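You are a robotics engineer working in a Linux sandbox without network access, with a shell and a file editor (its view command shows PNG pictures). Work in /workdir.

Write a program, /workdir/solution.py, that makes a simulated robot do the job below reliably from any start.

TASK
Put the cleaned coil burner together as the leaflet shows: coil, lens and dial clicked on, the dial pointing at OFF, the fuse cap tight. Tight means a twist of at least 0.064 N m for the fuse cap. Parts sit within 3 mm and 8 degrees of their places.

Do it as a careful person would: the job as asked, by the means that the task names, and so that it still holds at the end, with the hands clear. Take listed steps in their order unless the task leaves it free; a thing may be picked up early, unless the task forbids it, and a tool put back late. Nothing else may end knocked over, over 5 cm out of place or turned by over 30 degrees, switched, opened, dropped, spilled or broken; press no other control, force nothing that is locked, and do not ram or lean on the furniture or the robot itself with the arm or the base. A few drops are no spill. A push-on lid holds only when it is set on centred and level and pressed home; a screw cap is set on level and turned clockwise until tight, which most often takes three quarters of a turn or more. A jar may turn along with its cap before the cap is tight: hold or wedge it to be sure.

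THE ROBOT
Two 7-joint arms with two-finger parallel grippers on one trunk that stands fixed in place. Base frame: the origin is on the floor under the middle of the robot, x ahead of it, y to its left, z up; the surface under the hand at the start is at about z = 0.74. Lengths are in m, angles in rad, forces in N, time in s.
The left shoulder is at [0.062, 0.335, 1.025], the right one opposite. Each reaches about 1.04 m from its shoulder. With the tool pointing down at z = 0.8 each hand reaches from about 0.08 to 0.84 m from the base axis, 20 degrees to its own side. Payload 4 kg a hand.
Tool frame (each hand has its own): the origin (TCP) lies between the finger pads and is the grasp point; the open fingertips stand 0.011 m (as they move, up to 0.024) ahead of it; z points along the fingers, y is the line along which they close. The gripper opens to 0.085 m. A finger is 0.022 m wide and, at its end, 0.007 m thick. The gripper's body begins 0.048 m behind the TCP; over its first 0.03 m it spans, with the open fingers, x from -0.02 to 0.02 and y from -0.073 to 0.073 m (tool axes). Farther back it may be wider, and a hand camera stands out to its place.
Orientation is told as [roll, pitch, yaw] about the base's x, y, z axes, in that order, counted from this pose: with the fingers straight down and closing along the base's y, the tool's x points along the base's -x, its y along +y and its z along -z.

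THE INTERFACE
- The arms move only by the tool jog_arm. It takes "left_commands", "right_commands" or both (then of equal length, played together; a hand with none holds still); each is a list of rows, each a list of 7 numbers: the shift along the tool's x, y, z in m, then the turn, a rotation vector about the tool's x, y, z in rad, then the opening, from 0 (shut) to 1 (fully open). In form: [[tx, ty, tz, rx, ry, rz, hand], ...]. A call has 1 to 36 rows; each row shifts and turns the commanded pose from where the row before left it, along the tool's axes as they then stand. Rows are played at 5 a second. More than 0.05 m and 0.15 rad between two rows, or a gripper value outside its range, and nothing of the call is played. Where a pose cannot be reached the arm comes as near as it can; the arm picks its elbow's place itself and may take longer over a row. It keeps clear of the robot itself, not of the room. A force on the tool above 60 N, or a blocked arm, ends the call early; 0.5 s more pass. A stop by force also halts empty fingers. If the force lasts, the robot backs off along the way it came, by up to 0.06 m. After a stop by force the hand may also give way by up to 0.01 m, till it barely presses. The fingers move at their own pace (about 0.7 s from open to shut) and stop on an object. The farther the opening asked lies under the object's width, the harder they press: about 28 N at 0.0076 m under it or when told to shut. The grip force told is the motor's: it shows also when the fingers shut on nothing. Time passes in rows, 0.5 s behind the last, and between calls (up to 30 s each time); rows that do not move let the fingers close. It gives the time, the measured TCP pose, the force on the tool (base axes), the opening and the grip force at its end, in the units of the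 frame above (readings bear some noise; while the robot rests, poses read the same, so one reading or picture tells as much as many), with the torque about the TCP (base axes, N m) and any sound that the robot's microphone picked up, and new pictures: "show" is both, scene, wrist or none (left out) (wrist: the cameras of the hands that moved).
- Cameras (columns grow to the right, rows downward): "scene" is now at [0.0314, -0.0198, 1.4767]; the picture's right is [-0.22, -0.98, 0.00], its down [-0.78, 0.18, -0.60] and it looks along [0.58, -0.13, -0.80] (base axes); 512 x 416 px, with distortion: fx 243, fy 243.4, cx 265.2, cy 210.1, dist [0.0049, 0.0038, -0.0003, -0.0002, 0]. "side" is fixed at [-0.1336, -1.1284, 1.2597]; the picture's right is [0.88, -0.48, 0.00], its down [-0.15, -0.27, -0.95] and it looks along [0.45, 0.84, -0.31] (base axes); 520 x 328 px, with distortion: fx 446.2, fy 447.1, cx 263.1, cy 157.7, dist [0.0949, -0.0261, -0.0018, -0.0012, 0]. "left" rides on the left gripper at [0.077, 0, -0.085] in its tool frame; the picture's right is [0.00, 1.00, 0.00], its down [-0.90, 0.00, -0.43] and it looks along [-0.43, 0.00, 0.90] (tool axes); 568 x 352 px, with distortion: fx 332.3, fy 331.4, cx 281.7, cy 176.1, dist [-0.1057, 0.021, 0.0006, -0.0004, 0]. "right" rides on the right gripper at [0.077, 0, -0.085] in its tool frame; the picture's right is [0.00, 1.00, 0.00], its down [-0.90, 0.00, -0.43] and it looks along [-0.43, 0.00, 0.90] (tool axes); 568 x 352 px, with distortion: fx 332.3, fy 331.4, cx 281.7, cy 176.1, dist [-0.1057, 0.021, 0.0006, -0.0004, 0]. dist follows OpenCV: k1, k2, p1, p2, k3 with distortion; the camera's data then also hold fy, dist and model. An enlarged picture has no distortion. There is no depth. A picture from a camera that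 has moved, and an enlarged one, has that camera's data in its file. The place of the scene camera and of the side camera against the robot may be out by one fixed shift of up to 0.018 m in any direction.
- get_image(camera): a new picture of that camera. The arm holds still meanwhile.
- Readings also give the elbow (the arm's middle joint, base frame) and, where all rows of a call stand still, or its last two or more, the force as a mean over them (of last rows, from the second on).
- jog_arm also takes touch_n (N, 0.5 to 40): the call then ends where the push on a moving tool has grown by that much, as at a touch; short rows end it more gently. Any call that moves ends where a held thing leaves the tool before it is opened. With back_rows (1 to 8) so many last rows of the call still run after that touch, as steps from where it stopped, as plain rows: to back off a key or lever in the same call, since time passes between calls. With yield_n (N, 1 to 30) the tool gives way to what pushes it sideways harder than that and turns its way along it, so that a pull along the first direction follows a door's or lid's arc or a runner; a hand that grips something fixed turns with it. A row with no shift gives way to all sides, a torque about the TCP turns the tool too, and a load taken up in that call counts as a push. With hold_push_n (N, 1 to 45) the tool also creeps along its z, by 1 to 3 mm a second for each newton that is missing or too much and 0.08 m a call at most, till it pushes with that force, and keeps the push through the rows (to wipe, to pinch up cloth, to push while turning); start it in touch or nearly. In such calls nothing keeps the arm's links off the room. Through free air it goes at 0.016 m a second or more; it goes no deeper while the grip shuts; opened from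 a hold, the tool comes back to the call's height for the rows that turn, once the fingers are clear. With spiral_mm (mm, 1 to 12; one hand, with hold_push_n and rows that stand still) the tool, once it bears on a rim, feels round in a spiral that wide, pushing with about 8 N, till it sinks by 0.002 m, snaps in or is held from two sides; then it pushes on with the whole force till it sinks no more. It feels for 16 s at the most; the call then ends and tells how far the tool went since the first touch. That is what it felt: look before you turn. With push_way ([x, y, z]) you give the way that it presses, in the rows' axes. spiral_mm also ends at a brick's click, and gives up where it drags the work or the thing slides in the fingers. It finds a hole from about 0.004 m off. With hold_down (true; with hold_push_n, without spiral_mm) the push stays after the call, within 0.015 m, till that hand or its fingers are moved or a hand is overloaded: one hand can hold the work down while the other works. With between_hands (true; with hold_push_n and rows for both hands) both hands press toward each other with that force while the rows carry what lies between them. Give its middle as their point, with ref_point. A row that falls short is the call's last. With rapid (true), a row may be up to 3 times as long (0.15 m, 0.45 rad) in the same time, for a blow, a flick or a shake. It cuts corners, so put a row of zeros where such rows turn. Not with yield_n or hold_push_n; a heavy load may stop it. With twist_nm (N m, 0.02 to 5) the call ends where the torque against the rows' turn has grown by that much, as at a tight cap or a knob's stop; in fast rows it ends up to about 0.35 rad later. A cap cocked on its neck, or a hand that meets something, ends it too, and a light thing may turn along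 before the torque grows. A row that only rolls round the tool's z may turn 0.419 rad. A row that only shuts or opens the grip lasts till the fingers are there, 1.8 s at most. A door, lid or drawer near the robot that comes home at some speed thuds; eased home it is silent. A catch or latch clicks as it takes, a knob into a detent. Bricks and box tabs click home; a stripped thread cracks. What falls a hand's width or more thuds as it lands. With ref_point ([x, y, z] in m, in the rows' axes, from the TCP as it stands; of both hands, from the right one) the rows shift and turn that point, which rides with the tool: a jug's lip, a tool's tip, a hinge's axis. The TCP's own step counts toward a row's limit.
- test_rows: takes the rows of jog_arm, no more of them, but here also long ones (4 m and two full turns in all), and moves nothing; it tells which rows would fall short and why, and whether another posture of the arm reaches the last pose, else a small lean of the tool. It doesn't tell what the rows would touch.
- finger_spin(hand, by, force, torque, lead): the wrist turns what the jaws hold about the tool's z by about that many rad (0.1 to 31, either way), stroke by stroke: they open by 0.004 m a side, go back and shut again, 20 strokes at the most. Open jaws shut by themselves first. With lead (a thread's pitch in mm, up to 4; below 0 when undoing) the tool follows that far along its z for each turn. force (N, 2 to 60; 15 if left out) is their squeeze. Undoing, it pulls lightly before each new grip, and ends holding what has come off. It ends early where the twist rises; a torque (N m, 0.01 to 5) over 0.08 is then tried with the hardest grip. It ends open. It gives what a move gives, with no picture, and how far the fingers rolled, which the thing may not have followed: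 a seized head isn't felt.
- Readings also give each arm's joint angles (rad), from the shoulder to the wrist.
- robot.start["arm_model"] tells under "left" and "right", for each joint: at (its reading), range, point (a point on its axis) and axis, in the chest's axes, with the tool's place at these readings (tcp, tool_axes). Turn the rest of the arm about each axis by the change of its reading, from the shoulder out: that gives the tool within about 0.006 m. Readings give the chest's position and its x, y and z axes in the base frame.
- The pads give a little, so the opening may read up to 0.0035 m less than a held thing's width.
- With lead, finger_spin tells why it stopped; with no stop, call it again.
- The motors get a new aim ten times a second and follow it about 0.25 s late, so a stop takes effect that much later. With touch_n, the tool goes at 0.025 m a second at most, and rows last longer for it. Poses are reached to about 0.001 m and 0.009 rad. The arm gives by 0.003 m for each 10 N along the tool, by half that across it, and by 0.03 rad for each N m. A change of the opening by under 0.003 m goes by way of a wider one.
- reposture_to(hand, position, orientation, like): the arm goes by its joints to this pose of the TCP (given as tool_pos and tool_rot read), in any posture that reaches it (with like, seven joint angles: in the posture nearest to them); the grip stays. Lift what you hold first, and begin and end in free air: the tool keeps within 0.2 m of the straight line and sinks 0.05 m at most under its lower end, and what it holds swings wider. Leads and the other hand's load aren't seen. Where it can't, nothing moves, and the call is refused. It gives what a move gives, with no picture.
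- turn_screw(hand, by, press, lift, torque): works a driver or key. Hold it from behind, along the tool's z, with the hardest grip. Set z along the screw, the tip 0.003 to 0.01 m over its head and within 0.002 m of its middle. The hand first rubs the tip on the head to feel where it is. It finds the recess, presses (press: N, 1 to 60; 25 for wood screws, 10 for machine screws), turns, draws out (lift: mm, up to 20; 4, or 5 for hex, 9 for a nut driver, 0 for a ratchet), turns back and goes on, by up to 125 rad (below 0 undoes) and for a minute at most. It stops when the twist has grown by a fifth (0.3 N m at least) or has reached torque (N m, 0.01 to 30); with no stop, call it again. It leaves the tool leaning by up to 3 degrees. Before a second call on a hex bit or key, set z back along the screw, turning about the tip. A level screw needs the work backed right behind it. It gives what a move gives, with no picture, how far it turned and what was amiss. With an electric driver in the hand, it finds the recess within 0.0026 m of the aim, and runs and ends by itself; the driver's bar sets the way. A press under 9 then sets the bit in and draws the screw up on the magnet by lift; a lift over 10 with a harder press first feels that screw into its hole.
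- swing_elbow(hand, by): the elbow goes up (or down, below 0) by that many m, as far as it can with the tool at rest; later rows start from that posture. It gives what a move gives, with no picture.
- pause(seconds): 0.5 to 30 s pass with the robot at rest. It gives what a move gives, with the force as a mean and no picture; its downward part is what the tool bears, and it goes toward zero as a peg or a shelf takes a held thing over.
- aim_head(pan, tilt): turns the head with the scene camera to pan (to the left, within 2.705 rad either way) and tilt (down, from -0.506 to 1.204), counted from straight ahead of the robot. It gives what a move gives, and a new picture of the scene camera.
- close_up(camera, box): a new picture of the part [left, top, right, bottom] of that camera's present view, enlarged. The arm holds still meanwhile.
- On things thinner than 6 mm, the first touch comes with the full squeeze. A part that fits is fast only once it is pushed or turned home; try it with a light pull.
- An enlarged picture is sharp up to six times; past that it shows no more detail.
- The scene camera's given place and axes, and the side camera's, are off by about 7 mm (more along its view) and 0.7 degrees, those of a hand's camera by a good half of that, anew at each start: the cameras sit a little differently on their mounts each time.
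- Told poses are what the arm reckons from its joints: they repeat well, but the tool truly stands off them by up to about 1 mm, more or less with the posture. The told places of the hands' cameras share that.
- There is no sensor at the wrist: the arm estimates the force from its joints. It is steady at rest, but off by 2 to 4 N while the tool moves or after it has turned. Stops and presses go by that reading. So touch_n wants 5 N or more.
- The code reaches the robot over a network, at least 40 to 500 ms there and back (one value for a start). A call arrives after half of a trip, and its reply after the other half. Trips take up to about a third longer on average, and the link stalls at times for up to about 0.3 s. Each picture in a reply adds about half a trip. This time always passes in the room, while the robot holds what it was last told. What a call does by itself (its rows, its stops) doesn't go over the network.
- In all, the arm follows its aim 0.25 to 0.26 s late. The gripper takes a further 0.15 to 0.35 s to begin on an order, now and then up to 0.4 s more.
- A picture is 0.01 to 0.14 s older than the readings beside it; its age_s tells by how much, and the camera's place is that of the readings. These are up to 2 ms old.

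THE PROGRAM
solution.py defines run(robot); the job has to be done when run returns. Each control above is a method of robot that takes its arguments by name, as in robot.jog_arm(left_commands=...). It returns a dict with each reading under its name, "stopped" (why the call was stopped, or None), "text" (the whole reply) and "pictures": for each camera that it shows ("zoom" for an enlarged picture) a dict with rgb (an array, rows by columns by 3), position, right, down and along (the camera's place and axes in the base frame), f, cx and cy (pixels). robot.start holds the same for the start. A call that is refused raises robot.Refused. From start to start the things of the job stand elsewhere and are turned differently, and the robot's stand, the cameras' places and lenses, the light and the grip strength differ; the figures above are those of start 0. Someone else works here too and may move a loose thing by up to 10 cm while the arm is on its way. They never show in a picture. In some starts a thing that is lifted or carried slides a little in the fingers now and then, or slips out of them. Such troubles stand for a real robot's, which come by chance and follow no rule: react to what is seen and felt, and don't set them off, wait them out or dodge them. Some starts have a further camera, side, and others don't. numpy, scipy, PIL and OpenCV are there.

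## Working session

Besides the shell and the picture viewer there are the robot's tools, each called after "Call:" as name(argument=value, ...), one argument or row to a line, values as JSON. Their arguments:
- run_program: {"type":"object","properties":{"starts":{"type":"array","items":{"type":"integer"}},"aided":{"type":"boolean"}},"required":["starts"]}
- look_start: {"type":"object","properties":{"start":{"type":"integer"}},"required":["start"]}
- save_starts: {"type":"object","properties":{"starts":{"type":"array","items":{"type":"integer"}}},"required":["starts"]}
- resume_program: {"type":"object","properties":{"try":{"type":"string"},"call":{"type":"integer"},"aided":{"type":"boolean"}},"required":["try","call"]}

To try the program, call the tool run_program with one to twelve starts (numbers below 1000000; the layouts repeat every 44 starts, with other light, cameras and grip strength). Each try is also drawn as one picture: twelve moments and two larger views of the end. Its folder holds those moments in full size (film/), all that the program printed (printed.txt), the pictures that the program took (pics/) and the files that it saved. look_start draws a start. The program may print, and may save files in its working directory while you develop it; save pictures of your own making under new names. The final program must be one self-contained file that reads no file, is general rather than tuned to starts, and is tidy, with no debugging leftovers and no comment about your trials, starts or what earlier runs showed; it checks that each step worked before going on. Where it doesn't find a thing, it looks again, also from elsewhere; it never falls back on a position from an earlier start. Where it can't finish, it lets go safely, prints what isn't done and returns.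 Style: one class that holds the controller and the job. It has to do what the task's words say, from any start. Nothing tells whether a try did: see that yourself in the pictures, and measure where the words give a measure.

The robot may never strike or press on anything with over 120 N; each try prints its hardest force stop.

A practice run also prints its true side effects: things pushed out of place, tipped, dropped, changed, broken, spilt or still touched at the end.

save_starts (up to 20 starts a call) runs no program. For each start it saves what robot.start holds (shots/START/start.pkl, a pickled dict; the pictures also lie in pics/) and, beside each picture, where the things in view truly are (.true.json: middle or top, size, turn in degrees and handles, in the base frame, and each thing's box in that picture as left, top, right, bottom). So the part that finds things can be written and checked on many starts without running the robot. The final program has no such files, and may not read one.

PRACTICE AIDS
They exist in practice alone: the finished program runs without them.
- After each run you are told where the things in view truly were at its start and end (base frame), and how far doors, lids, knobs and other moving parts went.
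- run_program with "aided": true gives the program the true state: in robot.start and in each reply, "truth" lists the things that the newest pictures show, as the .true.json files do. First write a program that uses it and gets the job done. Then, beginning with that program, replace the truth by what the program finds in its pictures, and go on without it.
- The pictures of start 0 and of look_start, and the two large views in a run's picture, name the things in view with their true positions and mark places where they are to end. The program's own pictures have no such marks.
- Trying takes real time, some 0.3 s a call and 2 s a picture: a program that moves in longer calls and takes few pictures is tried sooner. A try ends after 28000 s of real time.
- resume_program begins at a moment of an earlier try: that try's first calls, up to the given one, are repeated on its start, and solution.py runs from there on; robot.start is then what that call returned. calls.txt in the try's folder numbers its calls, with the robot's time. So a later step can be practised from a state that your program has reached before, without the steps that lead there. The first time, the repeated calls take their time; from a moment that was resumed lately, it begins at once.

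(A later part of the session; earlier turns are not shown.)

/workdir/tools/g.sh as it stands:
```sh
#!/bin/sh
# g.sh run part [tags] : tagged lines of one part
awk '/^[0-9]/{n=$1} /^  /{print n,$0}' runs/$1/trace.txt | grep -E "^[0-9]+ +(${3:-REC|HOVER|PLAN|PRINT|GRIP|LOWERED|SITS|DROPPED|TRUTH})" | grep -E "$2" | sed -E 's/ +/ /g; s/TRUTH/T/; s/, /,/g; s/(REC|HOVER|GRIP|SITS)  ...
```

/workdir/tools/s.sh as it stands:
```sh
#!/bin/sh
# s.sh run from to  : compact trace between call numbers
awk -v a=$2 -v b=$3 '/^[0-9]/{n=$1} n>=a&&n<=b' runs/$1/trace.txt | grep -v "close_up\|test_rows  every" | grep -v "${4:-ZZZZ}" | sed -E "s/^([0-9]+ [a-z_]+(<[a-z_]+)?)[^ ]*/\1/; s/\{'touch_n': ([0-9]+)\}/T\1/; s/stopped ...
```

```bash
cd /workdir && grep -h PUSH runs/01[345]*/trace.txt | sed -E 's/.*slid \[ *([-0-9.]+) +([-0-9.]+).*\] ([0-9.]+) \[.*/\2/' | tr '\n' ' '; echo; n=$(grep "passed its limit" runs/015_start6/trace.txt | head -1 | cut -d' ' -f1); Q=1 tools/s.sh 015_start6 $((n-7)) $((n+1)); tools/g.sh 015_start6 "fuse[ :]" | grep -v cap | tail -32 | head -18; echo; tools/g.sh 015_start8 "fuse[ :]" "PLAN|DROP|TRUTH" | grep -v cap
```

```text
-0.11 -0.19 0.15 0.27 7.49 18.32 0.08 0.13 0.11 0.13 0.15 -0.04 -0.01 0.08 0.1 0.08 0.06 0.09 9.06 -0.11 -0.24 0.12 -0.13 
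497 pick<try_to_fit t714.9 r [331.2,-85.5,791.6] [-0.003,-0.15,0.504] F [0.8,-1.4,-0.9] o 0.0168 0.0 q [-0.7,2.2,1.1,0.5,1.8,-0.28]  
  HOVER 498 fuse 0.16 t90 err(6.5 3.0 -13.2 t0)
  REC 499 fuse [364.9 -69.3 752.9 h-65.3 t90.0] 0.70 err(15.3 7.0 -13.1 t0) 0.7s
  PLAN fuse right cost 4.28 seat True yaw 0.43 tilt 0.15 yaw 2.36 tilt 1.42 8.4s
501 pick<try_to_fit t721.0 r [342.7,-79.4,824.3] [0.0,-0.152,0.435] F [2.5,-0.8,0.3] o 0.0168 0.0 q [-0.8,2.2,1.0,0.6,1.9,-0.3]  
502 advance<pick t722.1 r [342.6,-79.8,822.6] [0.0,-0.154,0.435] F [-2.5,-0.1,1.0] o 0.0168 0.1 q [-0.8,2.2,1.0,0.6,1.9,-0.3] T11 ["r3 TOUCH"]
503 advance<pick t723.2 r [342.7,-79.2,822.5] [0.002,-0.154,0.435] F [-1.4,-1.9,3.7] o 0.0168 0.1 q [-0.8,2.2,1.0,0.6,1.9,-0.3] T11 ["r3 TOUCH"]
504 pick<try_to_fit t724.8 r [339.8,-74.9,819.3] [0.014,-0.19,0.442] F [-0.1,-4.9,4.6] o 0.0189 2.8 q [-0.8,2.2,1.1,0.5,1.8,-0.29]  ['stops so far: 1,the hardest at 62 N','r4 the force on the tool pas
  PRINT The fuse: r4 the force on the tool passed its limit at 62 N (the readings are from after the stop); the commanded pose is now the measured one.
505 set_jaw<release t726.3 r [339.7,-75.0,821.2] [0.014,-0.192,0.442] F [-0.2,-2.7,3.3] o 0.0192 0.0 q [-0.8,2.2,1.1,0.5,1.8,-0.29]  ['stops so far: 1,the hardest at 62 N']
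456 REC fuse [632.6 209.2 749.8 h1.0 t0.0] 0.40 err(297.6 292.2 -0.2 t0)
457 REC fuse [610.1 243.8 752.9 h3.4 t90.0] 0.38 err(276.1 310.8 -13.1 t0)
464 REC fuse [325.3 -93.3 753.0 h-41.5 t90.0] 0.79 err(0.9 1.7 -13.0 t0)
469 PLAN fuse left cost 3.08 seat False yaw 0.85 tilt 0.00 yaw 2.03 tilt 0.00
473 HOVER fuse 0.15 t78 err(-3.9 -5.0 -0.7 t0)
474 REC fuse [335.0 -83.6 749.8 h-0.1 t0.0] 0.59 err(-0.0 -0.6 -0.2 t0)
474 PRINT The fuse: it no longer lies where it was seen.
486 REC fuse [335.4 -82.6 749.9 h-0.7 t0.0] 0.53 err(0.4 0.4 -0.1 t0)
487 REC fuse [483.5 -105.4 755.0 h-21.6 t112.6] 0.47 err(149.7 -7.6 -17.1 t0)
488 REC fuse [365.5 -82.5 753.1 h15.4 t90.0] 0.00 err(46.5 0.5 -12.9 t0)
489 REC fuse [379.6 -51.2 810.1 h5.1 t27.5] 0.48 err(38.0 35.2 58.3 t0)
490 REC fuse [375.4 -21.9 807.1 h-2.1 t90.0] 0.50 err(41.0 77.0 41.1 t0)
493 REC fuse [324.6 -89.3 752.8 h-61.0 t90.0] 0.82 err(3.6 1.5 -13.2 t0)
494 PLAN fuse right cost 3.05 seat True yaw 0.51 tilt 0.15 yaw -1.78 tilt 1.42
498 HOVER fuse 0.16 t90 err(6.5 3.0 -13.2 t0)
499 REC fuse [364.9 -69.3 752.9 h-65.3 t90.0] 0.70 err(15.3 7.0 -13.1 t0)
500 PLAN fuse right cost 4.28 seat True yaw 0.43 tilt 0.15 yaw 2.36 tilt 1.42
504 PRINT The fuse: stopped in row 4 (right hand): the force on the tool passed its limit at 62 N (the readings are from after the stop); the commande

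448 PLAN fuse right cost 0.00 seat True yaw -0.79 tilt 0.00 yaw -0.78 tilt 0.00
454 T fuse [0.308,-0.056,0.846] -90.0 0 [0.83,0.862]
455 T fuse [0.308,-0.056,0.766] -91.0 0 [0.75,0.782]
457 DROPPED fuse 7 12
```

```bash
cd /workdir && tools/g.sh 015_start7 "dial" "REC|HOVER|PLAN|PRINT|GRIP|TRUTH" | sed -n '5,44p'; echo; tools/g.sh 015_start4 "tray" "REC|HOVER|PLAN|PRINT|TRUTH" | sed -n '4,24p'; tools/g.sh 015_start8 "dial" "REC|HOVER|PLAN|PRINT|TRUTH" | sed -n '4,16p'
```

```text
101 T dial [0.465,0.075,0.766] 6.0 90 [0.748,0.784]
104 PRINT The dial: dropped on purpose.
116 REC dial [465.5 65.8 765.1 h5.1 t90.0] 0.75 err(-1.4 0.5 -0.9 t90 h-91)
117 PLAN dial left cost 3.01 seat False yaw -3.05 tilt 0.00 yaw -2.66 tilt 0.00
121 HOVER dial 0.82 t90 err(-2.4 -0.2 -0.8 t90 h-92)
123 T dial [0.463,0.075,0.766] 6.0 90 [0.746,0.785]
124 T dial [0.499,-0.116,0.843] 28.0 90 [0.823,0.863]
126 GRIP dial 0.67/0.95 [-2.7,-0.2,1.6,-0.6,-99.4,-18.8] err(-2.5 -0.0 -2.3 t90 h-90)
126 T dial [0.503,-0.115,0.846] 28.0 90 [0.826,0.867]
127 T dial [0.503,-0.115,0.775] 28.0 90 [0.754,0.796]
128 T dial [0.503,-0.115,0.766] 28.0 90 [0.746,0.787]
130 T dial [0.513,-0.11,0.766] -153.0 90 [0.746,0.786]
142 REC dial [510.1 -100.4 773.8 h26.6 t94.8] 0.68 err(1.3 0.9 7.0 t90 h90)
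143 PLAN dial right cost 2.15 seat False yaw -1.12 tilt 0.00 yaw -1.12 tilt 0.00
147 HOVER dial 0.78 t90 err(-0.6 -0.8 -0.8 t90 h91)
148 PLAN dial right cost 2.10 seat False yaw 2.05 tilt 0.00 yaw 2.05 tilt 0.00
152 HOVER dial 0.80 t90 err(-0.7 -0.1 -0.8 t90 h89)
154 T dial [0.5,-0.116,0.844] -153.0 90 [0.825,0.863]
156 GRIP dial 0.56/0.67 [-1.4,-0.0,1.0,-0.1,80.1,0.6] err(-0.2 0.9 -0.6 t90 h90)
156 T dial [0.501,-0.117,0.846] -174.0 95 [0.826,0.866]
157 T dial [0.501,-0.118,0.774] -173.0 95 [0.754,0.793]
158 T dial [0.501,-0.118,0.767] -173.0 95 [0.747,0.786]
160 T dial [0.5,-0.117,0.766] -153.0 90 [0.748,0.784]
161 T dial [0.466,-0.134,0.766] 27.0 90 [0.744,0.789]
176 REC dial [468.7 -124.0 771.8 h17.7 t95.7] 0.58 err(5.4 0.7 4.9 t90 h-99)
177 REC dial [518.0 -236.3 765.1 h67.1 t90.0] 0.84 err(61.0 -106.1 -0.9 t90 h-50)
178 PLAN dial right cost 5.13 seat False yaw 2.74 tilt 0.00 yaw 3.13 tilt 0.00
182 HOVER dial 0.39 t90 err(61.6 -106.0 -0.9 t90 h-49)
183 REC dial [532.6 -237.4 765.0 h1.0 t90.0] 0.32 err(66.8 -113.2 -1.0 t90 h-116)
183 PRINT The dial: it no longer lies where it was seen.
199 REC dial [516.5 -229.8 781.9 h54.4 t84.5] 0.75 err(59.4 -99.5 16.8 t90 h-63)
200 PLAN dial right cost 3.35 seat False yaw 2.75 tilt 0.48 yaw -1.57 tilt 0.99
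204 HOVER dial 0.12 t90 err(35.8 -87.3 -1.0 t90 h-49)
205 REC dial [535.3 -254.4 781.5 h-14.3 t103.3] 0.33 err(71.2 -111.1 13.2 t90 h-131)
205 PRINT The dial: it no longer lies where it was seen.
221 REC dial [460.4 -125.9 765.1 h-152.1 t90.0] 0.71 err(-1.1 -0.5 -0.9 t90 h91)
222 PLAN dial right cost 2.39 seat False yaw 2.06 tilt 0.00 yaw 2.06 tilt 0.00
226 HOVER dial 0.81 t90 err(-0.8 -0.3 -0.9 t90 h91)
228 T dial [0.499,-0.115,0.844] 28.0 90 [0.821,0.866]
230 GRIP dial 0.77/0.77 [0.2,0.0,-1.1,0.4,11.4,-6.1] err(-0.3 -0.5 -0.2 t90 h89)

208 T tray [0.315,-0.221,0.842] -164.0 0 [0.83,0.854]
209 T tray [0.308,-0.24,0.762] -148.0 0 [0.75,0.774]
211 PRINT The tray: slipped on purpose.
227 REC tray [259.1 -270.2 749.8 h-57.8 t0.0] 0.96 err(-0.7 0.2 -0.2 t0 h0)
228 PLAN tray right cost 2.12 seat False yaw -2.58 tilt 0.22 yaw -1.57 tilt 0.22
232 HOVER tray 0.81 t0 err(-0.5 -0.2 -0.2 t0 h0)
234 PRINT The tray: the fingers met something on their way down.
250 REC tray [258.7 -270.5 749.7 h-57.8 t0.0] 0.84 err(-1.0 -0.1 -0.3 t0 h0)
251 PLAN tray right cost 2.28 seat False yaw -2.58 tilt 0.22 yaw -1.57 tilt 0.22
255 HOVER tray 0.73 t0 err(-0.9 -0.3 -0.3 t0 h0)
257 PRINT The tray: the fingers met something on their way down.
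273 REC tray [258.9 -270.2 749.7 h-57.8 t0.0] 0.98 err(-0.9 0.1 -0.3 t0 h0)
274 PLAN tray right cost 2.08 seat False yaw -2.58 tilt 0.22 yaw -1.57 tilt 0.22
278 HOVER tray 0.79 t0 err(-0.9 -0.4 -0.3 t0 h0)
280 PRINT The tray: the fingers met something on their way down.
296 REC tray [258.7 -270.6 750.1 h-57.8 t0.0] 0.84 err(-1.0 -0.2 0.1 t0 h0)
297 PLAN tray right cost 2.20 seat False yaw -2.58 tilt 0.45 yaw -1.57 tilt 0.45
301 HOVER tray 0.74 t0 err(-0.7 -0.2 0.1 t0 h0)
302 T tray [0.308,-0.24,0.763] -149.0 2 [0.748,0.777]
303 T tray [0.463,-0.156,0.842] -91.0 2 [0.828,0.856]
305 T tray [0.463,-0.156,0.77] -91.0 2 [0.756,0.784]
249 T dial [0.362,0.062,0.84] -81.0 0 [0.83,0.85]
250 T dial [0.325,0.064,0.76] -105.0 180 [0.75,0.77]
252 PRINT The dial: slipped on purpose.
260 REC dial [466.0 62.6 803.4 h-27.7 t85.2] 0.76 err(150.8 -1.3 44.2 t180 h-13)
261 PLAN dial left cost 6.05 seat False yaw 1.58 tilt 0.00 yaw 1.18 tilt 0.00
265 HOVER dial 0.76 t90 err(150.4 0.4 45.1 t180 h-75)
268 PRINT The dial: the fingers met something on their way down.
276 REC dial [462.8 58.6 818.2 h-10.3 t85.3] 0.66 err(147.5 -5.3 59.0 t180 h5)
277 REC dial [370.6 -0.8 815.3 h-0.4 t172.5] 0.38 err(44.4 -64.5 45.6 t180 h15)
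278 REC dial [323.2 63.6 768.8 h2.4 t180.0] 0.88 err(-1.8 -0.4 -1.0 t180 h17)
283 PLAN dial right cost 1.98 seat False yaw -0.52 tilt 0.48 yaw -1.31 tilt 1.09
287 HOVER dial 0.84 t180 err(0.6 -0.6 -1.0 t180 h17)
290 T dial [0.463,-0.109,0.844] -164.0 90 [0.825,0.864]
```

```bash
cd /workdir && wc src/*.py && cat src/a_geom.py src/b_parts.py
```

```text
  176   818  5864 src/a_geom.py
  175  1188  9069 src/b_parts.py
  310  2032 15324 src/c_vision.py
  167  1180  8451 src/c_zarm.py
  288  1601 14509 src/d_robot.py
  403  2465 21438 src/e_job.py
 1519  9284 74655 total
"""Assembles the coil burner in the leaflet's order with a two-armed robot.

Everything is located by matching measured outline models to the cameras'
pictures. Poses are 4 x 4 matrices; shapes are written in mm, the rest in m.
"""
from contextlib import suppress
from itertools import product
from types import SimpleNamespace

import cv2
import numpy as np
from scipy.spatial.transform import Rotation

MM = 0.001
DEG = np.pi / 180
X, Y, Z = np.eye(3)


# ---------------------------------------------------------------- geometry

def unit(v):
    return v / (np.linalg.norm(v, axis=-1, keepdims=True) + 1e-12)


def dot(a, b):
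    return np.sum(a * b, axis=-1)


def wrap(angle):
    return (angle + np.pi) % (2 * np.pi) - np.pi


def frame(rotation=np.eye(3), origin=(0, 0, 0)):
    pose = np.eye(4)
    pose[:3, :3], pose[:3, 3] = rotation, origin
    return pose


def shift(vector):
    return frame(origin=vector)


def turn(vector):
    return frame(Rotation.from_rotvec(vector).as_matrix())


def inverse(pose):
    return frame(pose[:3, :3].T, -pose[:3, :3].T @ pose[:3, 3])


def carry(pose, points):
    return np.asarray(points) @ pose[:3, :3].T + pose[:3, 3]


def nudged(pose, change):
    """The pose shifted by change[:3] and turned about its origin by change[3:]."""
    return frame(turn(change[3:])[:3, :3] @ pose[:3, :3], pose[:3, 3] + change[:3])


def change_between(start, end):
    spin = Rotation.from_matrix(end[:3, :3] @ start[:3, :3].T).as_rotvec()
    return np.r_[end[:3, 3] - start[:3, 3], spin]


def heading(pose):
    return np.arctan2(pose[1, 0], pose[0, 0])


def tilt(pose):
    return np.arccos(np.clip(pose[2, 2], -1, 1))


def tilted_to(pose, angle, pivot):
    """The pose turned the shortest way about one of its own points until its tilt is the angle."""
    axis = unit(np.cross(pose[:3, 2], Z) + 1e-9 * X)
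    return nudged(pose @ shift(pivot), np.r_[0, 0, 0, axis * (tilt(pose) - angle)]) @ shift(-pivot)


def bearing(angle):
    return np.stack([np.cos(angle), np.sin(angle), np.zeros_like(angle)], axis=-1)


def around(count):
    return np.arange(count) * 2 * np.pi / count


# ---------------------------------------------------------- outline models
#
# A model is an array of edge samples. Each holds its point, its direction
# (anticlockwise round its own face), the normals of its own and of the
# neighbouring face, the way the colour differs on its inside, the radius by
# which the edge is rounded, and whether it counts only as a silhouette.

ANY, BRIGHT, DARK, RED, COOL = 0 * X, X, -X, Y, -Z


def samples(point, along, face, neighbour, cue=ANY, rounding=0.0, silhouette=False):
    columns = [point * MM, along, face, neighbour, cue]
    columns = [np.broadcast_to(c, point.shape) for c in columns]
    extra = np.tile([rounding * MM, silhouette], (len(point), 1))
    return np.hstack(columns + [extra])


def circle(radius, centre, cue=ANY, hole=False):
    """The outer edge of a level face, or the edge of a hole in it."""
    out = bearing(around(int(24 + 1.5 * radius)))
    along = np.cross(Z, out) * (-1 if hole else 1)
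    return samples(np.add(centre, radius * out), along, Z, Z, cue)


def seam(radius, z):
    """A line round the side of an upright cylinder."""
    out = bearing(around(48))
    return samples(radius * out + z * Z, np.cross(Z, out), out, out)


def cylinder(radius, low, high, cue=ANY, rounding=0.0, at=(0, 0), foot=True):
    """The silhouette of an upright cylinder whose top edge is rounded."""
    base = np.array([*at, 0.0])
    out = bearing(around(48))
    edges = [samples(base + (radius - rounding) * out + (high - rounding) * Z,
                     np.cross(Z, out), Z, out, cue, rounding, True)]
    if foot:
        edges.append(samples(base + radius * out + low * Z, np.cross(out, Z), -Z, out, cue, 0, True))
    angle, half = around(40), np.pi / 40
    for z in np.linspace(low, high, 9)[1:-1]:
        edges.append(samples(base + radius * bearing(angle) + z * Z, Z,
                             bearing(angle - half), bearing(angle + half), cue, 0, True))
    return np.vstack(edges)


def line(start, end, face=Z, neighbour=None, cue=ANY, rounding=0.0, silhouette=False, pitch=3.0):
    span = np.subtract(end, start, dtype=float)
    count = max(3, int(np.linalg.norm(span) / pitch))
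    points = start + np.linspace(0, 1, count + 2)[1:-1, None] * span
    return samples(points, unit(span), face, face if neighbour is None else neighbour,
                   cue, rounding, silhouette)


def rectangle(x0, x1, y0, y1, z, cue=ANY, pitch=3.0):
    corners = [(x0, y0, z), (x1, y0, z), (x1, y1, z), (x0, y1, z)]
    return np.vstack([line(corners[i - 1], corners[i], cue=cue, pitch=pitch) for i in range(4)])


def block(x0, x1, y0, y1, low, high, cue=ANY, rounding=0.0, pitch=3.0):
    """The top and upright edges of a rounded block, where they are its silhouette."""
    r = rounding
    corners = np.array([(x0 + r, y0 + r, 0), (x1 - r, y0 + r, 0), (x1 - r, y1 - r, 0), (x0 + r, y1 - r, 0)])
    sides = [-X, -Y, X, Y]
    top = corners + (high - r) * Z
    edges = []
    for i in range(4):
        edges.append(line(top[i - 1], top[i], Z, sides[i], cue, r, True, pitch))
        edges.append(line(corners[i - 1] + low * Z, top[i - 1], sides[i - 1], sides[i], cue, r, True, pitch))
    return np.vstack(edges)


def tube(path, radius, cue=ANY):
    along = unit(np.gradient(path, axis=0))
    return np.vstack([samples(path, way * along, Z, -Z, cue, radius, True) for way in (1, -1)])


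def uncued(model):
    """The model for places where its background may be as dark or bright as itself."""
    plain = model.copy()
    plain[:, 12:15] = ANY
    return plain


def placed(model, pose):
    moved = model.copy()
    moved[:, :12] = (model[:, :12].reshape(-1, 3) @ pose[:3, :3].T).reshape(-1, 12)
    moved[:, :3] += pose[:3, 3]
    return moved


# ------------------------------------------------------ the things' shapes
#
# Each thing's origin lies in its underside, and its axes are the burner's when
# it is in place: x from the controls to the back, y to the left.

def lettering():
    """Straight strokes and round letters of LO, HI, OFF, HOT and FUSE."""
    strokes = [(-78.2, -71.6, -21.95, -20.4), (-78.2, -71.6, -26.15, -24.6), (-78.2, -71.6, -28.8, -27.2),
               (-78.25, -71.7, 29.3, 30.85), (-78.25, -77.1, 25.9, 30.85), (-99.55, -94.4, 0.2, 1.4),
               (-99.55, -94.4, -4.3, -3.1), (-95.4, -94.4, -2.4, 1.4), (-95.4, -94.4, -7.0, -3.1),
               (-96.55, -91.75, 59.95, 61.15), (-96.55, -91.75, 56.95, 58.1), (-92.7, -91.75, 47.0, 51.15),
               (-96.05, -92.05, -47.75, -46.75), (-92.8, -92.05, -49.7, -46.75),
               (-96.05, -92.05, -58.75, -57.85), (-92.75, -92.05, -60.9, -57.85), (-96.1, -95.35, -61.0, -57.85)]
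    rounds = [(-75.0, 22.1, 3.4), (-97.0, 4.7, 2.65), (-94.15, 53.85, 2.45)]
    return np.vstack([rectangle(*stroke, 50.25, BRIGHT) for stroke in strokes]
                     + [circle(r, (x, y, 50.25), BRIGHT) for x, y, r in rounds])


def housing():
    top = block(-104, 104, -80, 80, 40, 50.2, DARK, 4.9, pitch=5)
    return top[top[:, 5] == 0]


def spiral():
    turns = np.linspace(0.06, 1.98, 110)
    path = bearing(2 * np.pi * turns - np.pi / 2) * (33.85 + 9 * turns)[:, None] + 14.4 * Z
    return tube(path, 3.35, DARK)


def disc(radius, z, at=(0, 0), inner=0):
    """Points that cover a level disc or band."""
    radii = np.linspace(inner, radius, int((radius - inner) / 4) + 2)
    return np.vstack([r * bearing(around(int(1.6 * r) + 1)) + [*at, z] for r in radii]) * MM


def sheet(x0, x1, y0, y1, z):
    """Points that cover a level rectangle."""
    xs, ys = (np.linspace(a, b, int((b - a) / 4) + 2) for a, b in ((x0, x1), (y0, y1)))
    return np.array([(x, y, z) for x in xs for y in ys]) * MM


def band(radius, *heights):
    """Points round the side of an upright cylinder."""
    return np.vstack([radius * bearing(around(10)) + z * Z for z in heights]) * MM


def thing(name, model, tint, patch, top, **more):
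    """Describes a thing by its edges, its tint, a patch that shows the tint, and its upper side.

    sketch, whole, fitted: the edges to search by, those seen in the hand, and those seen in place.
    headings: how many to try in a search. bore: radii within and beyond the hole in its underside.
    mark: points on its red pointer.
    """
    model = np.vstack(model)
    body = np.vstack([top * [1, 1, share] for share in (1, 0.5, 0)])
    middle = (body.min(axis=0) + body.max(axis=0)) / 2
    traits = dict(sketch=model, whole=model, fitted=model, headings=1, rolls=False, bore=None, mark=None)
    return SimpleNamespace(name=name, model=model, tint=tint, patch=patch, body=body, middle=middle,
                           size=np.linalg.norm(body - middle, axis=1).max(), height=body[:, 2].max(),
                           **{**traits, **more})


def end_over_end(height):
    return shift(Z * height) @ turn(X * np.pi)


WELL, SHAFT, LAMP, HOLDER = (24, 0), (-77, 0), (-77, 54), (-77, -54)
DECK = sheet(-104, 104, -80, 80, 50)
PEDESTAL = circle(17.95, (*WELL, 48.2), BRIGHT)
BULB = circle(5.05, (*LAMP, 56.95), BRIGHT)
ELEMENT = np.vstack([spiral(), rectangle(-9.8, 9.8, -14.8, 14.8, 17, BRIGHT, 1.2)])
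HANDLE = block(-19.9, 19.9, -9.9, 9.9, 0, 23.8, ANY, 1.6, pitch=1.5)
KNOB = np.vstack([cylinder(16, 0, 19.3, ANY, 0.9), circle(15.95, 18.8 * Z, BRIGHT)])
POINTER = rectangle(-15.45, -1.95, -1.2, 1.2, 19.7, RED, 1)
FUSE_END = np.vstack([cylinder(3.18, 26.6, 31.6, ANY, 0.35, foot=False), cylinder(2.9, 15, 26.6)[96:],
                      circle(2.6, 32 * Z), seam(3.1, 26.2)])
FUSE_STAND = np.vstack([circle(11.05, 14 * Z), circle(4.75, 14 * Z, DARK)])

BURNER = thing("burner",
               [housing(), lettering(), PEDESTAL, BULB, circle(3.0, (*SHAFT, 61.9), BRIGHT),
                circle(3.7, (*HOLDER, 66.45), DARK)],
               "grey", sheet(-100, 100, -76, 76, 50)[::37],
               np.vstack([DECK[np.linalg.norm(DECK[:, :2] / MM - WELL, axis=1) > 57], disc(59, 56, WELL, 57),
                          disc(3, 63, SHAFT), disc(5, 59, LAMP), disc(7, 68, HOLDER)]),
               sketch=np.vstack([rectangle(-103, 103, -79, 79, 49, DARK, 6), PEDESTAL, BULB]), headings=60)
BOWL = thing("drip bowl",
             [circle(55.55, 18 * Z), circle(52.4, 18 * Z), circle(25, 19.1 * Z), circle(21, 19.1 * Z)],
             "grey", disc(48, 18, inner=30)[::9], disc(55.5, 19, inner=21))
RING = thing("trim ring", [circle(70.1, 11 * Z), circle(60.9, 11 * Z)],
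             "grey", disc(67, 11, inner=64)[::5], disc(73, 11, inner=61))
COIL = thing("heating coil", [uncued(ELEMENT)], "grey", np.vstack([spiral()[:110:4, :3], sheet(-6, 6, -8, 11, 17)]),
             np.vstack([disc(55, 18, inner=31), sheet(-10, 10, -15, 15, 17)]), headings=24, sketch=ELEMENT)
TRAY = thing("crumb tray",
             [rectangle(-34.65, 34.65, 10.2, 123.4, 8.2), rectangle(-32.55, 32.55, 12.55, 121.6, 8.2, pitch=6), HANDLE],
             "grey", sheet(-28, 28, 18, 116, 8)[::11],
             np.vstack([sheet(-35, 35, 10, 124, 9), sheet(-20, 20, -10, 10, 24)]), headings=60, fitted=HANDLE,
             sketch=np.vstack([rectangle(-34, 34, 11, 123, 8, pitch=4), rectangle(-19, 19, -9, 9, 23, DARK, 2.5)]))
DIAL = thing("heat dial", [KNOB, POINTER], "grey", np.vstack([disc(12, 19, inner=6), band(14, 3, 12)]),
             disc(16, 19.5), sketch=KNOB, rolls=True, mark=sheet(-13, -4, -0.6, 0.6, 19.7))
LENS = thing("lamp lens", [cylinder(8.45, 0, 14.45, RED, 1.9)], "red", band(5, 4, 8, 12),
             disc(8.5, 14.5), rolls=True, bore=(4.3, 6.5))
FUSE = thing("fuse", [FUSE_END, FUSE_STAND], "grey", band(1.2, 0.5, 31.5), disc(3.2, 32), rolls=True, fitted=FUSE_END,
             whole=np.vstack([FUSE_END, placed(FUSE_END, end_over_end(32 * MM))]))
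STAND = thing("fuse stand", [FUSE_STAND], None, None, disc(11, 14))
CAP = thing("fuse cap", [cylinder(11.6, 0, 26.9, COOL, 2.3)], "blue", np.vstack([disc(6, 25), band(10, 1, 9, 17)]),
            disc(11.6, 27), rolls=True, bore=(6.3, 9.2))


def resting_poses(part, askew):
    """The ways a part may lie with its middle over the origin; askew adds those leaning on an edge."""
    poses = [turn(Z * angle) for angle in around(part.headings)]
    if askew:
        poses += [turn(bearing(way) * lean) @ pose
                  for pose in poses for way in around(8) for lean in ((0.5,) if part.rolls else (0.22, 0.45))]
    if part.rolls:
        poses += [turn(bearing(way / 2) * np.pi / 2) for way in around(16)]
    return [shift(-np.r_[carry(pose, part.middle)[:2], lowest(part, pose)]) @ pose for pose in poses]


def apart(part, pose, other):
    return np.linalg.norm(carry(pose, part.middle) - carry(other, part.middle))


def lowest(part, pose):
    return carry(pose, part.body)[:, 2].min()


def upright(pose):
    return tilt(pose) < 50 * DEG


# -------------------------------------------------------------- the gripper

FULL_OPENING = 0.085
DOWNWARD = frame(np.diag([-1.0, 1.0, -1.0]))
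CAMERA_MOUNT = frame(Rotation.from_matrix([[0.0015, -0.9027, -0.4303], [1, 0.0013, 0.0007],
                                           [0, -0.4303, 0.9027]]).as_matrix(), (0.0768, 0, -0.0845))
HAND_BOXES = np.array([[(-20, -73, -80), (20, 73, -48)], [(-42, -46, -330), (42, 46, -80)],
                       [(45, -25, -120), (103, 25, -70)]]) * MM


def tip_reach(opening):
    """How far the fingertips stand ahead of the TCP; they swing on 57 mm links."""
    return np.sqrt(0.057 ** 2 - (opening / 2 - 0.0059) ** 2) - 0.0327


def finger_model(opening):
    edges = [((11, 6.55, -3.65), (11, 0.5, -3.65), DARK, 0.6), ((6, 0, 0), (-6, 0, 0), DARK, 1),
             ((-11, 0, -6), (-11, 0, -35), DARK, 1.5), ((11, 6.55, -36), (11, 6.55, -6), ANY, 1.5),
             ((11, 1.5, -36), (11, 1.5, -6), ANY, 1.5), ((11, 2, -37.55), (11, 6.5, -37.55), ANY, 0.5),
             ((7, 10.5, -6.6), (7, 8.3, -6.6), DARK, 0.5), ((7, 13.45, -30), (7, 13.45, -20), DARK, 1)]
    fingers = []
    for side in (1, -1):
        lines = [line(*np.multiply([a, b], [1, side, 1])[::side], unit(X - Z), None, cue, pitch=pitch)
                 for a, b, cue, pitch in edges]
        fingers.append(placed(np.vstack(lines), shift([0, side * (opening / 2 + 0.08 * MM), tip_reach(opening)])))
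    return np.vstack(fingers)


def finger_boxes(opening):
    """Pads, their backings and the knuckles, as opposite corners in the tool frame."""
    one = np.array([[(-11, 0, -38), (11, 6.6, 0)], [(-7, 0, -38), (7, 13.5, -6.6)],
                    [(-14, 3, -60), (14, 30, -37)]]) * MM + [0, opening / 2, tip_reach(opening)]
    return np.sort(np.concatenate([one, one * [1, -1, 1]]), axis=1)


def hand_pose(point, yaw, pitch=0.0):
    """The tool over a point; its camera looks along yaw, and more level as pitch falls."""
    return shift(point) @ turn(Z * yaw) @ turn(Y * pitch) @ DOWNWARD


def hand_yaw(pose):
    return np.arctan2(-pose[0, 1], pose[1, 1])
```

```bash
cd /workdir && cat src/c_vision.py
```

```text
# ------------------------------------------------------------------ vision

LEVEL = np.array([8 * MM, 8 * MM, 8 * MM, 0.001, 0.001, 0.1])
SLIDING = LEVEL * [1, 1, 0.003, 1, 1, 1]
FREE = np.array([8 * MM, 8 * MM, 8 * MM, 0.2, 0.2, 0.2])
SEATED = np.array([MM, MM, 3 * MM, 0.03, 0.03, 0.05])
STIFF = np.array([0.3 * MM, 0.3 * MM, 0.3 * MM, 0.001, 0.001, 0.001])


def make_view(picture, pose):
    """An undistorted picture and its camera's pose.

    blockers (pose, boxes) and mask tell what is hidden; levels are heights at which things may rest.
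    """
    rgb = np.asarray(picture["rgb"], np.float32)
    mix = np.array([[1 / 3, 1 / 3, 1 / 3], [0.8, -0.8, 0], [0.4, 0.4, -0.8]], np.float32)
    return SimpleNamespace(rgb=rgb, tones=cv2.GaussianBlur(rgb @ mix.T, (0, 0), 0.9), pose=pose,
                           f=picture["f"], centre=np.array([picture["cx"], picture["cy"]]),
                           blockers=[], levels=[], mask=np.zeros(rgb.shape[:2], np.uint8))


def project(view, points):
    local = carry(inverse(view.pose), points)
    depth = np.maximum(local[..., 2], 0.005)
    return view.centre + view.f * local[..., :2] / depth[..., None], depth


def sample(image, pixels, border=cv2.BORDER_REPLICATE):
    pixels = np.clip(pixels, -9, 9999).astype(np.float32)
    return cv2.remap(image, pixels[..., 0], pixels[..., 1], cv2.INTER_LINEAR, borderMode=border)


def in_frame(view, pixels):
    return np.all((pixels > 3) & (pixels < np.array(view.rgb.shape[1::-1]) - 4), axis=-1)


def cover(view, points):
    """Masks the part of the picture that a thing with these surface points takes up."""
    pixels, depth = project(view, points)
    near = np.all(np.abs(pixels - view.centre) < view.centre + 80, axis=1)
    for (u, v), radius in zip(pixels[near], view.f * 2.8 * MM / depth[near]):
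        cv2.circle(view.mask, (int(u), int(v)), int(radius) + 1, 1, -1)


def in_sight(view, points):
    pixels = project(view, points)[0]
    seen = in_frame(view, pixels)
    seen[seen] = view.mask[tuple(pixels[seen].astype(int).T[::-1])] == 0
    for pose, boxes in view.blockers:
        eye = carry(inverse(pose), view.pose[:3, 3])
        rays = carry(inverse(pose), points) - eye + 1e-12
        crossings = (boxes[:, :, None] - eye) / rays
        enter, leave = crossings.min(axis=1).max(axis=-1), crossings.max(axis=1).min(axis=-1)
        seen &= ~np.any((enter < leave) & (enter < 0.98) & (leave > 0), axis=0)
    return seen


def outline(model, pose, eye):
    """The edge samples seen from eye: points, directions, outward normals, cues, rows."""
    to_eye = unit(carry(inverse(pose), eye) - model[:, :3])
    own, other = dot(model[:, 6:9], to_eye) > 0, dot(model[:, 9:12], to_eye) > 0
    rim = own != other
    rows = np.flatnonzero(rim | (own & (model[:, 16] == 0)))
    seen = model[rows]
    out = unit(np.cross(seen[:, 3:6], to_eye[rows])) * np.where(own[rows], 1, -1)[:, None]
    bulge = np.where(rim[rows, None], out, unit(seen[:, 6:9] + seen[:, 9:12]))
    rotation = pose[:3, :3].T
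    return SimpleNamespace(point=carry(pose, seen[:, :3] + seen[:, 15:16] * bulge),
                           along=seen[:, 3:6] @ rotation, out=out @ rotation,
                           cue=seen[:, 12:15], rows=rows)


def edge_strength(slope, cue):
    """How strong a colour slope is, counting only slopes that agree with the cue."""
    size = np.linalg.norm(slope, axis=-1)
    agreeing = np.clip(-3 * dot(slope, cue), 0, size)
    return np.where(np.any(cue != 0, axis=-1), agreeing, size)


def match_edges(model, pose, view, reach):
    """Finds the picture's edge within reach of each visible sample of the model."""
    edges = outline(model, pose, view.pose[:3, 3])
    pixel, depth = project(view, edges.point)
    keep = in_sight(view, edges.point)
    if not keep.any():
        return None
    point, pixel, scale = edges.point[keep], pixel[keep], view.f / depth[keep]
    tangent = unit(project(view, point + 1e-5 * edges.along[keep])[0] - pixel)
    normal = tangent[:, ::-1] * [1, -1]
    normal *= np.sign(dot(normal, project(view, point + 1e-5 * edges.out[keep])[0] - pixel))[:, None]
    span = max(3, int(reach * np.median(scale)))
    steps = np.arange(-span - 2, span + 3)
    track = pixel[:, None] + steps[:, None] * normal[:, None]
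    profile = sum(sample(view.tones, track + k * tangent[:, None]) for k in (-1.5, 0, 1.5)) / 3
    strength = edge_strength((profile[:, 2:] - profile[:, :-2]) / 2, edges.cue[keep, None])
    before, here, after = strength[:, :-2], strength[:, 1:-1], strength[:, 2:]
    steps = steps[2:-2]
    peaks = (here >= before) & (here > after) & (here > 1.2) & in_frame(view, track[:, 2:-2])
    merit = peaks * np.sqrt(np.minimum(here, 25)) * np.exp(-0.7 * (steps / span) ** 2)
    best = np.arange(len(point)), merit.argmax(axis=1)
    curve = np.minimum(before[best] - 2 * here[best] + after[best], -1e-6)
    offset = steps[best[1]] + np.clip(0.5 * (before[best] - after[best]) / curve, -1, 1)
    return SimpleNamespace(
        view=view, point=point, pixel=pixel, normal=normal, scale=scale, offset=offset,
        weight=peaks[best] * np.minimum(here[best] / 4, 1), rows=edges.rows[keep])


def fit(model, pose, views, slack, reach=3 * MM, axes=np.eye(3)):
    """Lays the model (or one model for each picture) onto the pictures' edges.

    slack tells how far the pose is expected to be off along and about each of
    the axes. Returns the better pose and the share of the outline that matches.
    """
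    anchor = pose
    freedoms = np.kron(np.eye(2), axes) / slack
    stiffness = freedoms @ freedoms.T
    pairs = list(zip(model if isinstance(model, list) else [model] * len(views), views))
    share = 0.0
    for width in np.r_[np.repeat(np.geomspace(reach, 0.5 * MM, 4), 2), 0.5 * MM]:
        matches = [m for m in (match_edges(shape, pose, view, width) for shape, view in pairs) if m]
        if sum(len(m.point) for m in matches) < 12:
            return pose, 0.0
        slopes = []
        for m in matches:
            pull = np.c_[m.normal, -dot(m.normal, m.pixel - m.view.centre) / m.view.f]
            pull = pull @ m.view.pose[:3, :3].T * m.scale[:, None]
            slopes.append(np.hstack([pull, np.cross(m.point - pose[:3, 3], pull)]))
        slope = np.vstack(slopes)
        offset, weight, scale = (np.concatenate([getattr(m, key) for m in matches])
                                 for key in ("offset", "weight", "scale"))
        spread = np.maximum(0.6, 0.3 * width * scale)
        strayed, change = change_between(anchor, pose), np.zeros(6)
        for softness in (3, 2, 1, 1, 1):
            misfit = (offset - slope @ change) / (softness * spread)
            trust = 0.25 * weight / (spread * (1 + misfit ** 2)) ** 2
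            weighted = slope.T * trust
            change = np.linalg.solve(weighted @ slope + stiffness, weighted @ offset - stiffness @ strayed)
        pose = nudged(pose, change)
        close = np.abs(offset - slope @ change) < np.maximum(1.0, 0.3 * MM * scale)
        share = float(np.mean(close * np.minimum(2 * weight, 1)))
    return pose, share


def tint_level(rgb, tint):
    """From 0 to 1, how clearly colours are red, blue, or greyer than wood."""
    red, green, blue = np.moveaxis(np.log(rgb + 15), -1, 0)
    level = {"red": (red - green - 0.35) / 0.25, "blue": (blue - red - 0.05) / 0.3,
             "grey": (0.45 - np.abs(red - blue - 0.12)) / 0.2}[tint]
    return np.clip(level, 0, 1)


def upper_patch(part, pose):
    points = carry(pose, part.patch)
    return points[points[:, 2] > points[:, 2].max() - 5 * MM] if part.rolls else points


def onto_level(eye, points, level):
    rays = points - eye
    return (eye + rays * (level - eye[2]) / rays[..., 2:])[..., :2]


def evidence_maps(view, corner, level, cell, count):
    """Maps of tints and of edges (by cue and direction; less amid clutter), as seen on a level plane."""
    steps = np.arange(count) * cell
    grid = np.stack([*np.meshgrid(corner[0] + steps, corner[1] + steps), np.full((count, count), level)], -1)
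    pixels, depth = project(view, grid)
    blur = max(0.3, 0.45 * cell * view.f / np.median(depth))
    tones = sample(cv2.GaussianBlur(view.tones, (0, 0), blur), pixels)
    rgb = sample(cv2.GaussianBlur(view.rgb, (0, 0), blur), pixels)
    seen = in_frame(view, pixels).astype(np.float32)
    dx, dy = (cv2.Sobel(tones, -1, *order, scale=1 / 8) for order in ((1, 0), (0, 1)))
    steep = np.sqrt(dot(dx, dx) + dot(dy, dy)) + 1e-3
    maps = {tint: seen * tint_level(rgb, tint) for tint in ("red", "blue", "grey")}

    def evidence(key):
        if key not in maps:
            angle = key[0] * np.pi / 8
            slope = dx * np.float32(np.cos(angle)) + dy * np.float32(np.sin(angle))
            aligned = (edge_strength(slope, np.float32(key[1:])) / steep) ** 8
            edges = cv2.dilate(seen * aligned * steep ** 2 / (steep ** 2 + 16), np.ones((3, 3)))
            maps[key] = edges * (1 - cv2.blur(edges, (25, 25)))
        return maps[key]
    return evidence


def search(part, view, guesses, radius, cell, odds=None):
    """Slides the part, posed as each guess, within radius; returns (score, pose), best first.

    odds, if given, tells for an array of shifts how likely each is.
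    """
    eye = view.pose[:3, 3]
    outlines = [outline(part.sketch if upright(guess) else part.whole, guess, eye) for guess in guesses]
    level = np.mean([edges.point[:, 2].mean() for edges in outlines])
    flat = onto_level(eye, np.vstack([edges.point for edges in outlines]), level)
    reach = int(radius / cell) + 1
    corner = flat.min(axis=0) - (reach + 2) * cell
    span = int(np.ptp(flat, axis=0).max() / cell) + 6
    evidence = evidence_maps(view, corner, level, cell, span + 2 * reach + 1)
    steps = np.arange(-reach, reach + 1) * cell
    shifts = np.stack(np.meshgrid(steps, steps, 0), axis=-1)[:, :, 0]
    weights = odds(shifts) if odds else 1

    def votes(points, keys):
        cells = np.round((onto_level(eye, points, level) - corner) / cell).astype(int) - reach
        chosen = np.unique(np.linspace(0, len(cells) - 1, 120).astype(int))
        total = np.zeros((2 * reach + 1, 2 * reach + 1), np.float32)
        for i in chosen:
            u, v = np.clip(cells[i], 0, span)
            total += evidence(keys[i])[v:v + len(total), u:u + len(total)]
        return total / len(chosen)

    found = []
    for guess, edges in zip(guesses, outlines):
        here = onto_level(eye, edges.point, level)
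        normal = (onto_level(eye, edges.point + 1e-5 * edges.along, level) - here)[:, ::-1] * [1, -1]
        normal *= np.sign(dot(normal, onto_level(eye, edges.point + 1e-5 * edges.out, level) - here))[:, None]
        direction = np.round(np.arctan2(normal[:, 1], normal[:, 0]) * 8 / np.pi) % 16
        score = votes(edges.point, list(map(tuple, np.c_[direction, edges.cue])))
        if part.tint:
            patch = upper_patch(part, guess)
            score *= 0.4 + 0.6 * votes(patch, [part.tint] * len(patch))
        score = cv2.GaussianBlur(score, (0, 0), 0.6) * weights
        stretch = (edges.point[:, 2].mean() - eye[2]) / (level - eye[2])
        for _ in range(2):
            _, best, _, at = cv2.minMaxLoc(score)
            found.append((best, shift(shifts[at[::-1]] * stretch) @ guess))
            cv2.circle(score, at, 12, 0, -1)
    return sorted(found, key=lambda item: -item[0])


def distinct(part, found, count):
    """The best few of the (score, pose) that lie at different places."""
    best = []
    for score, pose in sorted(found, key=lambda item: -item[0]):
        if len(best) < count and all(apart(part, pose, other) > 0.025 for _, other in best):
            best.append((score, pose))
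    return best


def facing(part, pose, view):
    """From -1 (the part's underside faces the camera) to 1 (its top does)."""
    return dot(pose[:3, 2], unit(view.pose[:3, 3] - carry(pose, part.middle)))


def shows_bore(part, pose, view):
    """Whether the end taken for the top is darker within the bore's radius than just beyond it."""
    rings = carry(pose, np.multiply.outer(part.bore, bearing(around(36))) * MM + Z * part.height)
    within, beyond = np.log(sample(view.tones[..., 0], project(view, rings)[0]) + 5)
    return np.percentile(beyond - within, 70) > (0.4 if upright(pose) else 0.19)


def orient(part, pose, view):
    """Finds which way a round part's mark points, and tells its ends apart if one of them is in view."""
    flip = end_over_end(part.height)
    if abs(facing(part, pose, view)) < 0.35:
        return pose
    pose = pose if facing(part, pose, view) > 0 else pose @ flip
    if part.mark is not None:
        spun = [pose @ turn(Z * angle) for angle in around(120)]
        pixels = project(view, [carry(guess, part.mark) for guess in spun])[0]
        redness = np.log(sample(view.rgb, pixels) + 15).mean(axis=1) @ [1, -1, 0]
        return spun[redness.argmax()] if redness.max() - np.median(redness) > 0.2 else pose @ flip
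    return pose @ flip if part.bore and shows_bore(part, pose, view) else pose


def colour_match(part, pose, view):
    points = upper_patch(part, pose)
    pixels = project(view, points[in_sight(view, points)])[0]
    return min(1, 0.4 + tint_level(sample(view.rgb, pixels[None]), part.tint).mean()) if len(pixels) else 0.8


def measure(part, pose, view, reach):
    """Refines a resting part's rough pose; returns it and, from 0 to 1, how sure that is."""
    pose, _ = fit(part.sketch if upright(pose) else part.whole, pose, [view], FREE, reach)
    if part.rolls:
        pose = orient(part, pose, view)
    model = part.model if upright(pose) else part.whole
    pose, share = fit(model, pose, [view], FREE, 1.5 * MM)
    points = outline(model, pose, view.pose[:3, 3]).point
    seen = in_sight(view, points)
    if not seen.any():
        return pose, 0.0
    flat = tilted_to(pose, np.round(tilt(pose) / (np.pi / 2)) * np.pi / 2, part.middle)
    ray = points[seen].mean(axis=0) - view.pose[:3, 3]
    rises = [rise for rise in np.subtract(view.levels, lowest(part, flat)) if abs(rise) < 0.02]
    fits = [(*fit(model, shift(ray * rise / ray[2]) @ flat, [view], SLIDING if rises else LEVEL, 1.5 * MM), rise)
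            for rise in rises or [0]]
    flat, flat_share, _ = max(fits, key=lambda found: found[1] - 5 * abs(found[2]))
    if flat_share > 0.85 * share or rises and abs(tilt(pose) - tilt(flat)) < 3.5 * DEG:
        pose = flat
    return pose, max(flat_share, 0.9 * share) * min(1, 3 * seen.mean()) * colour_match(part, pose, view)


def recognise(part, guess, view):
    """Tries every way that the part could lie near the guess; returns the best pose and how sure it is."""
    spot = np.r_[carry(guess, part.middle)[:2], lowest(part, guess)]
    cell = min(part.size / 25, 2 * MM)
    best, surest = guess, 0.0
    for askew in (False, True):
        guesses = [shift(spot) @ pose for pose in resting_poses(part, askew)]
        for _, rough in search(part, view, guesses, 0.01 + 0.2 * part.size, cell)[:5]:
            pose, sureness = measure(part, rough, view, 2.5 * cell)
            sureness *= in_frame(view, project(view, carry(pose, part.model[:, :3]))[0]).mean()
            if sureness > surest:
                best, surest = pose, sureness
        if surest > 0.8:
            break
    return best, surest
```

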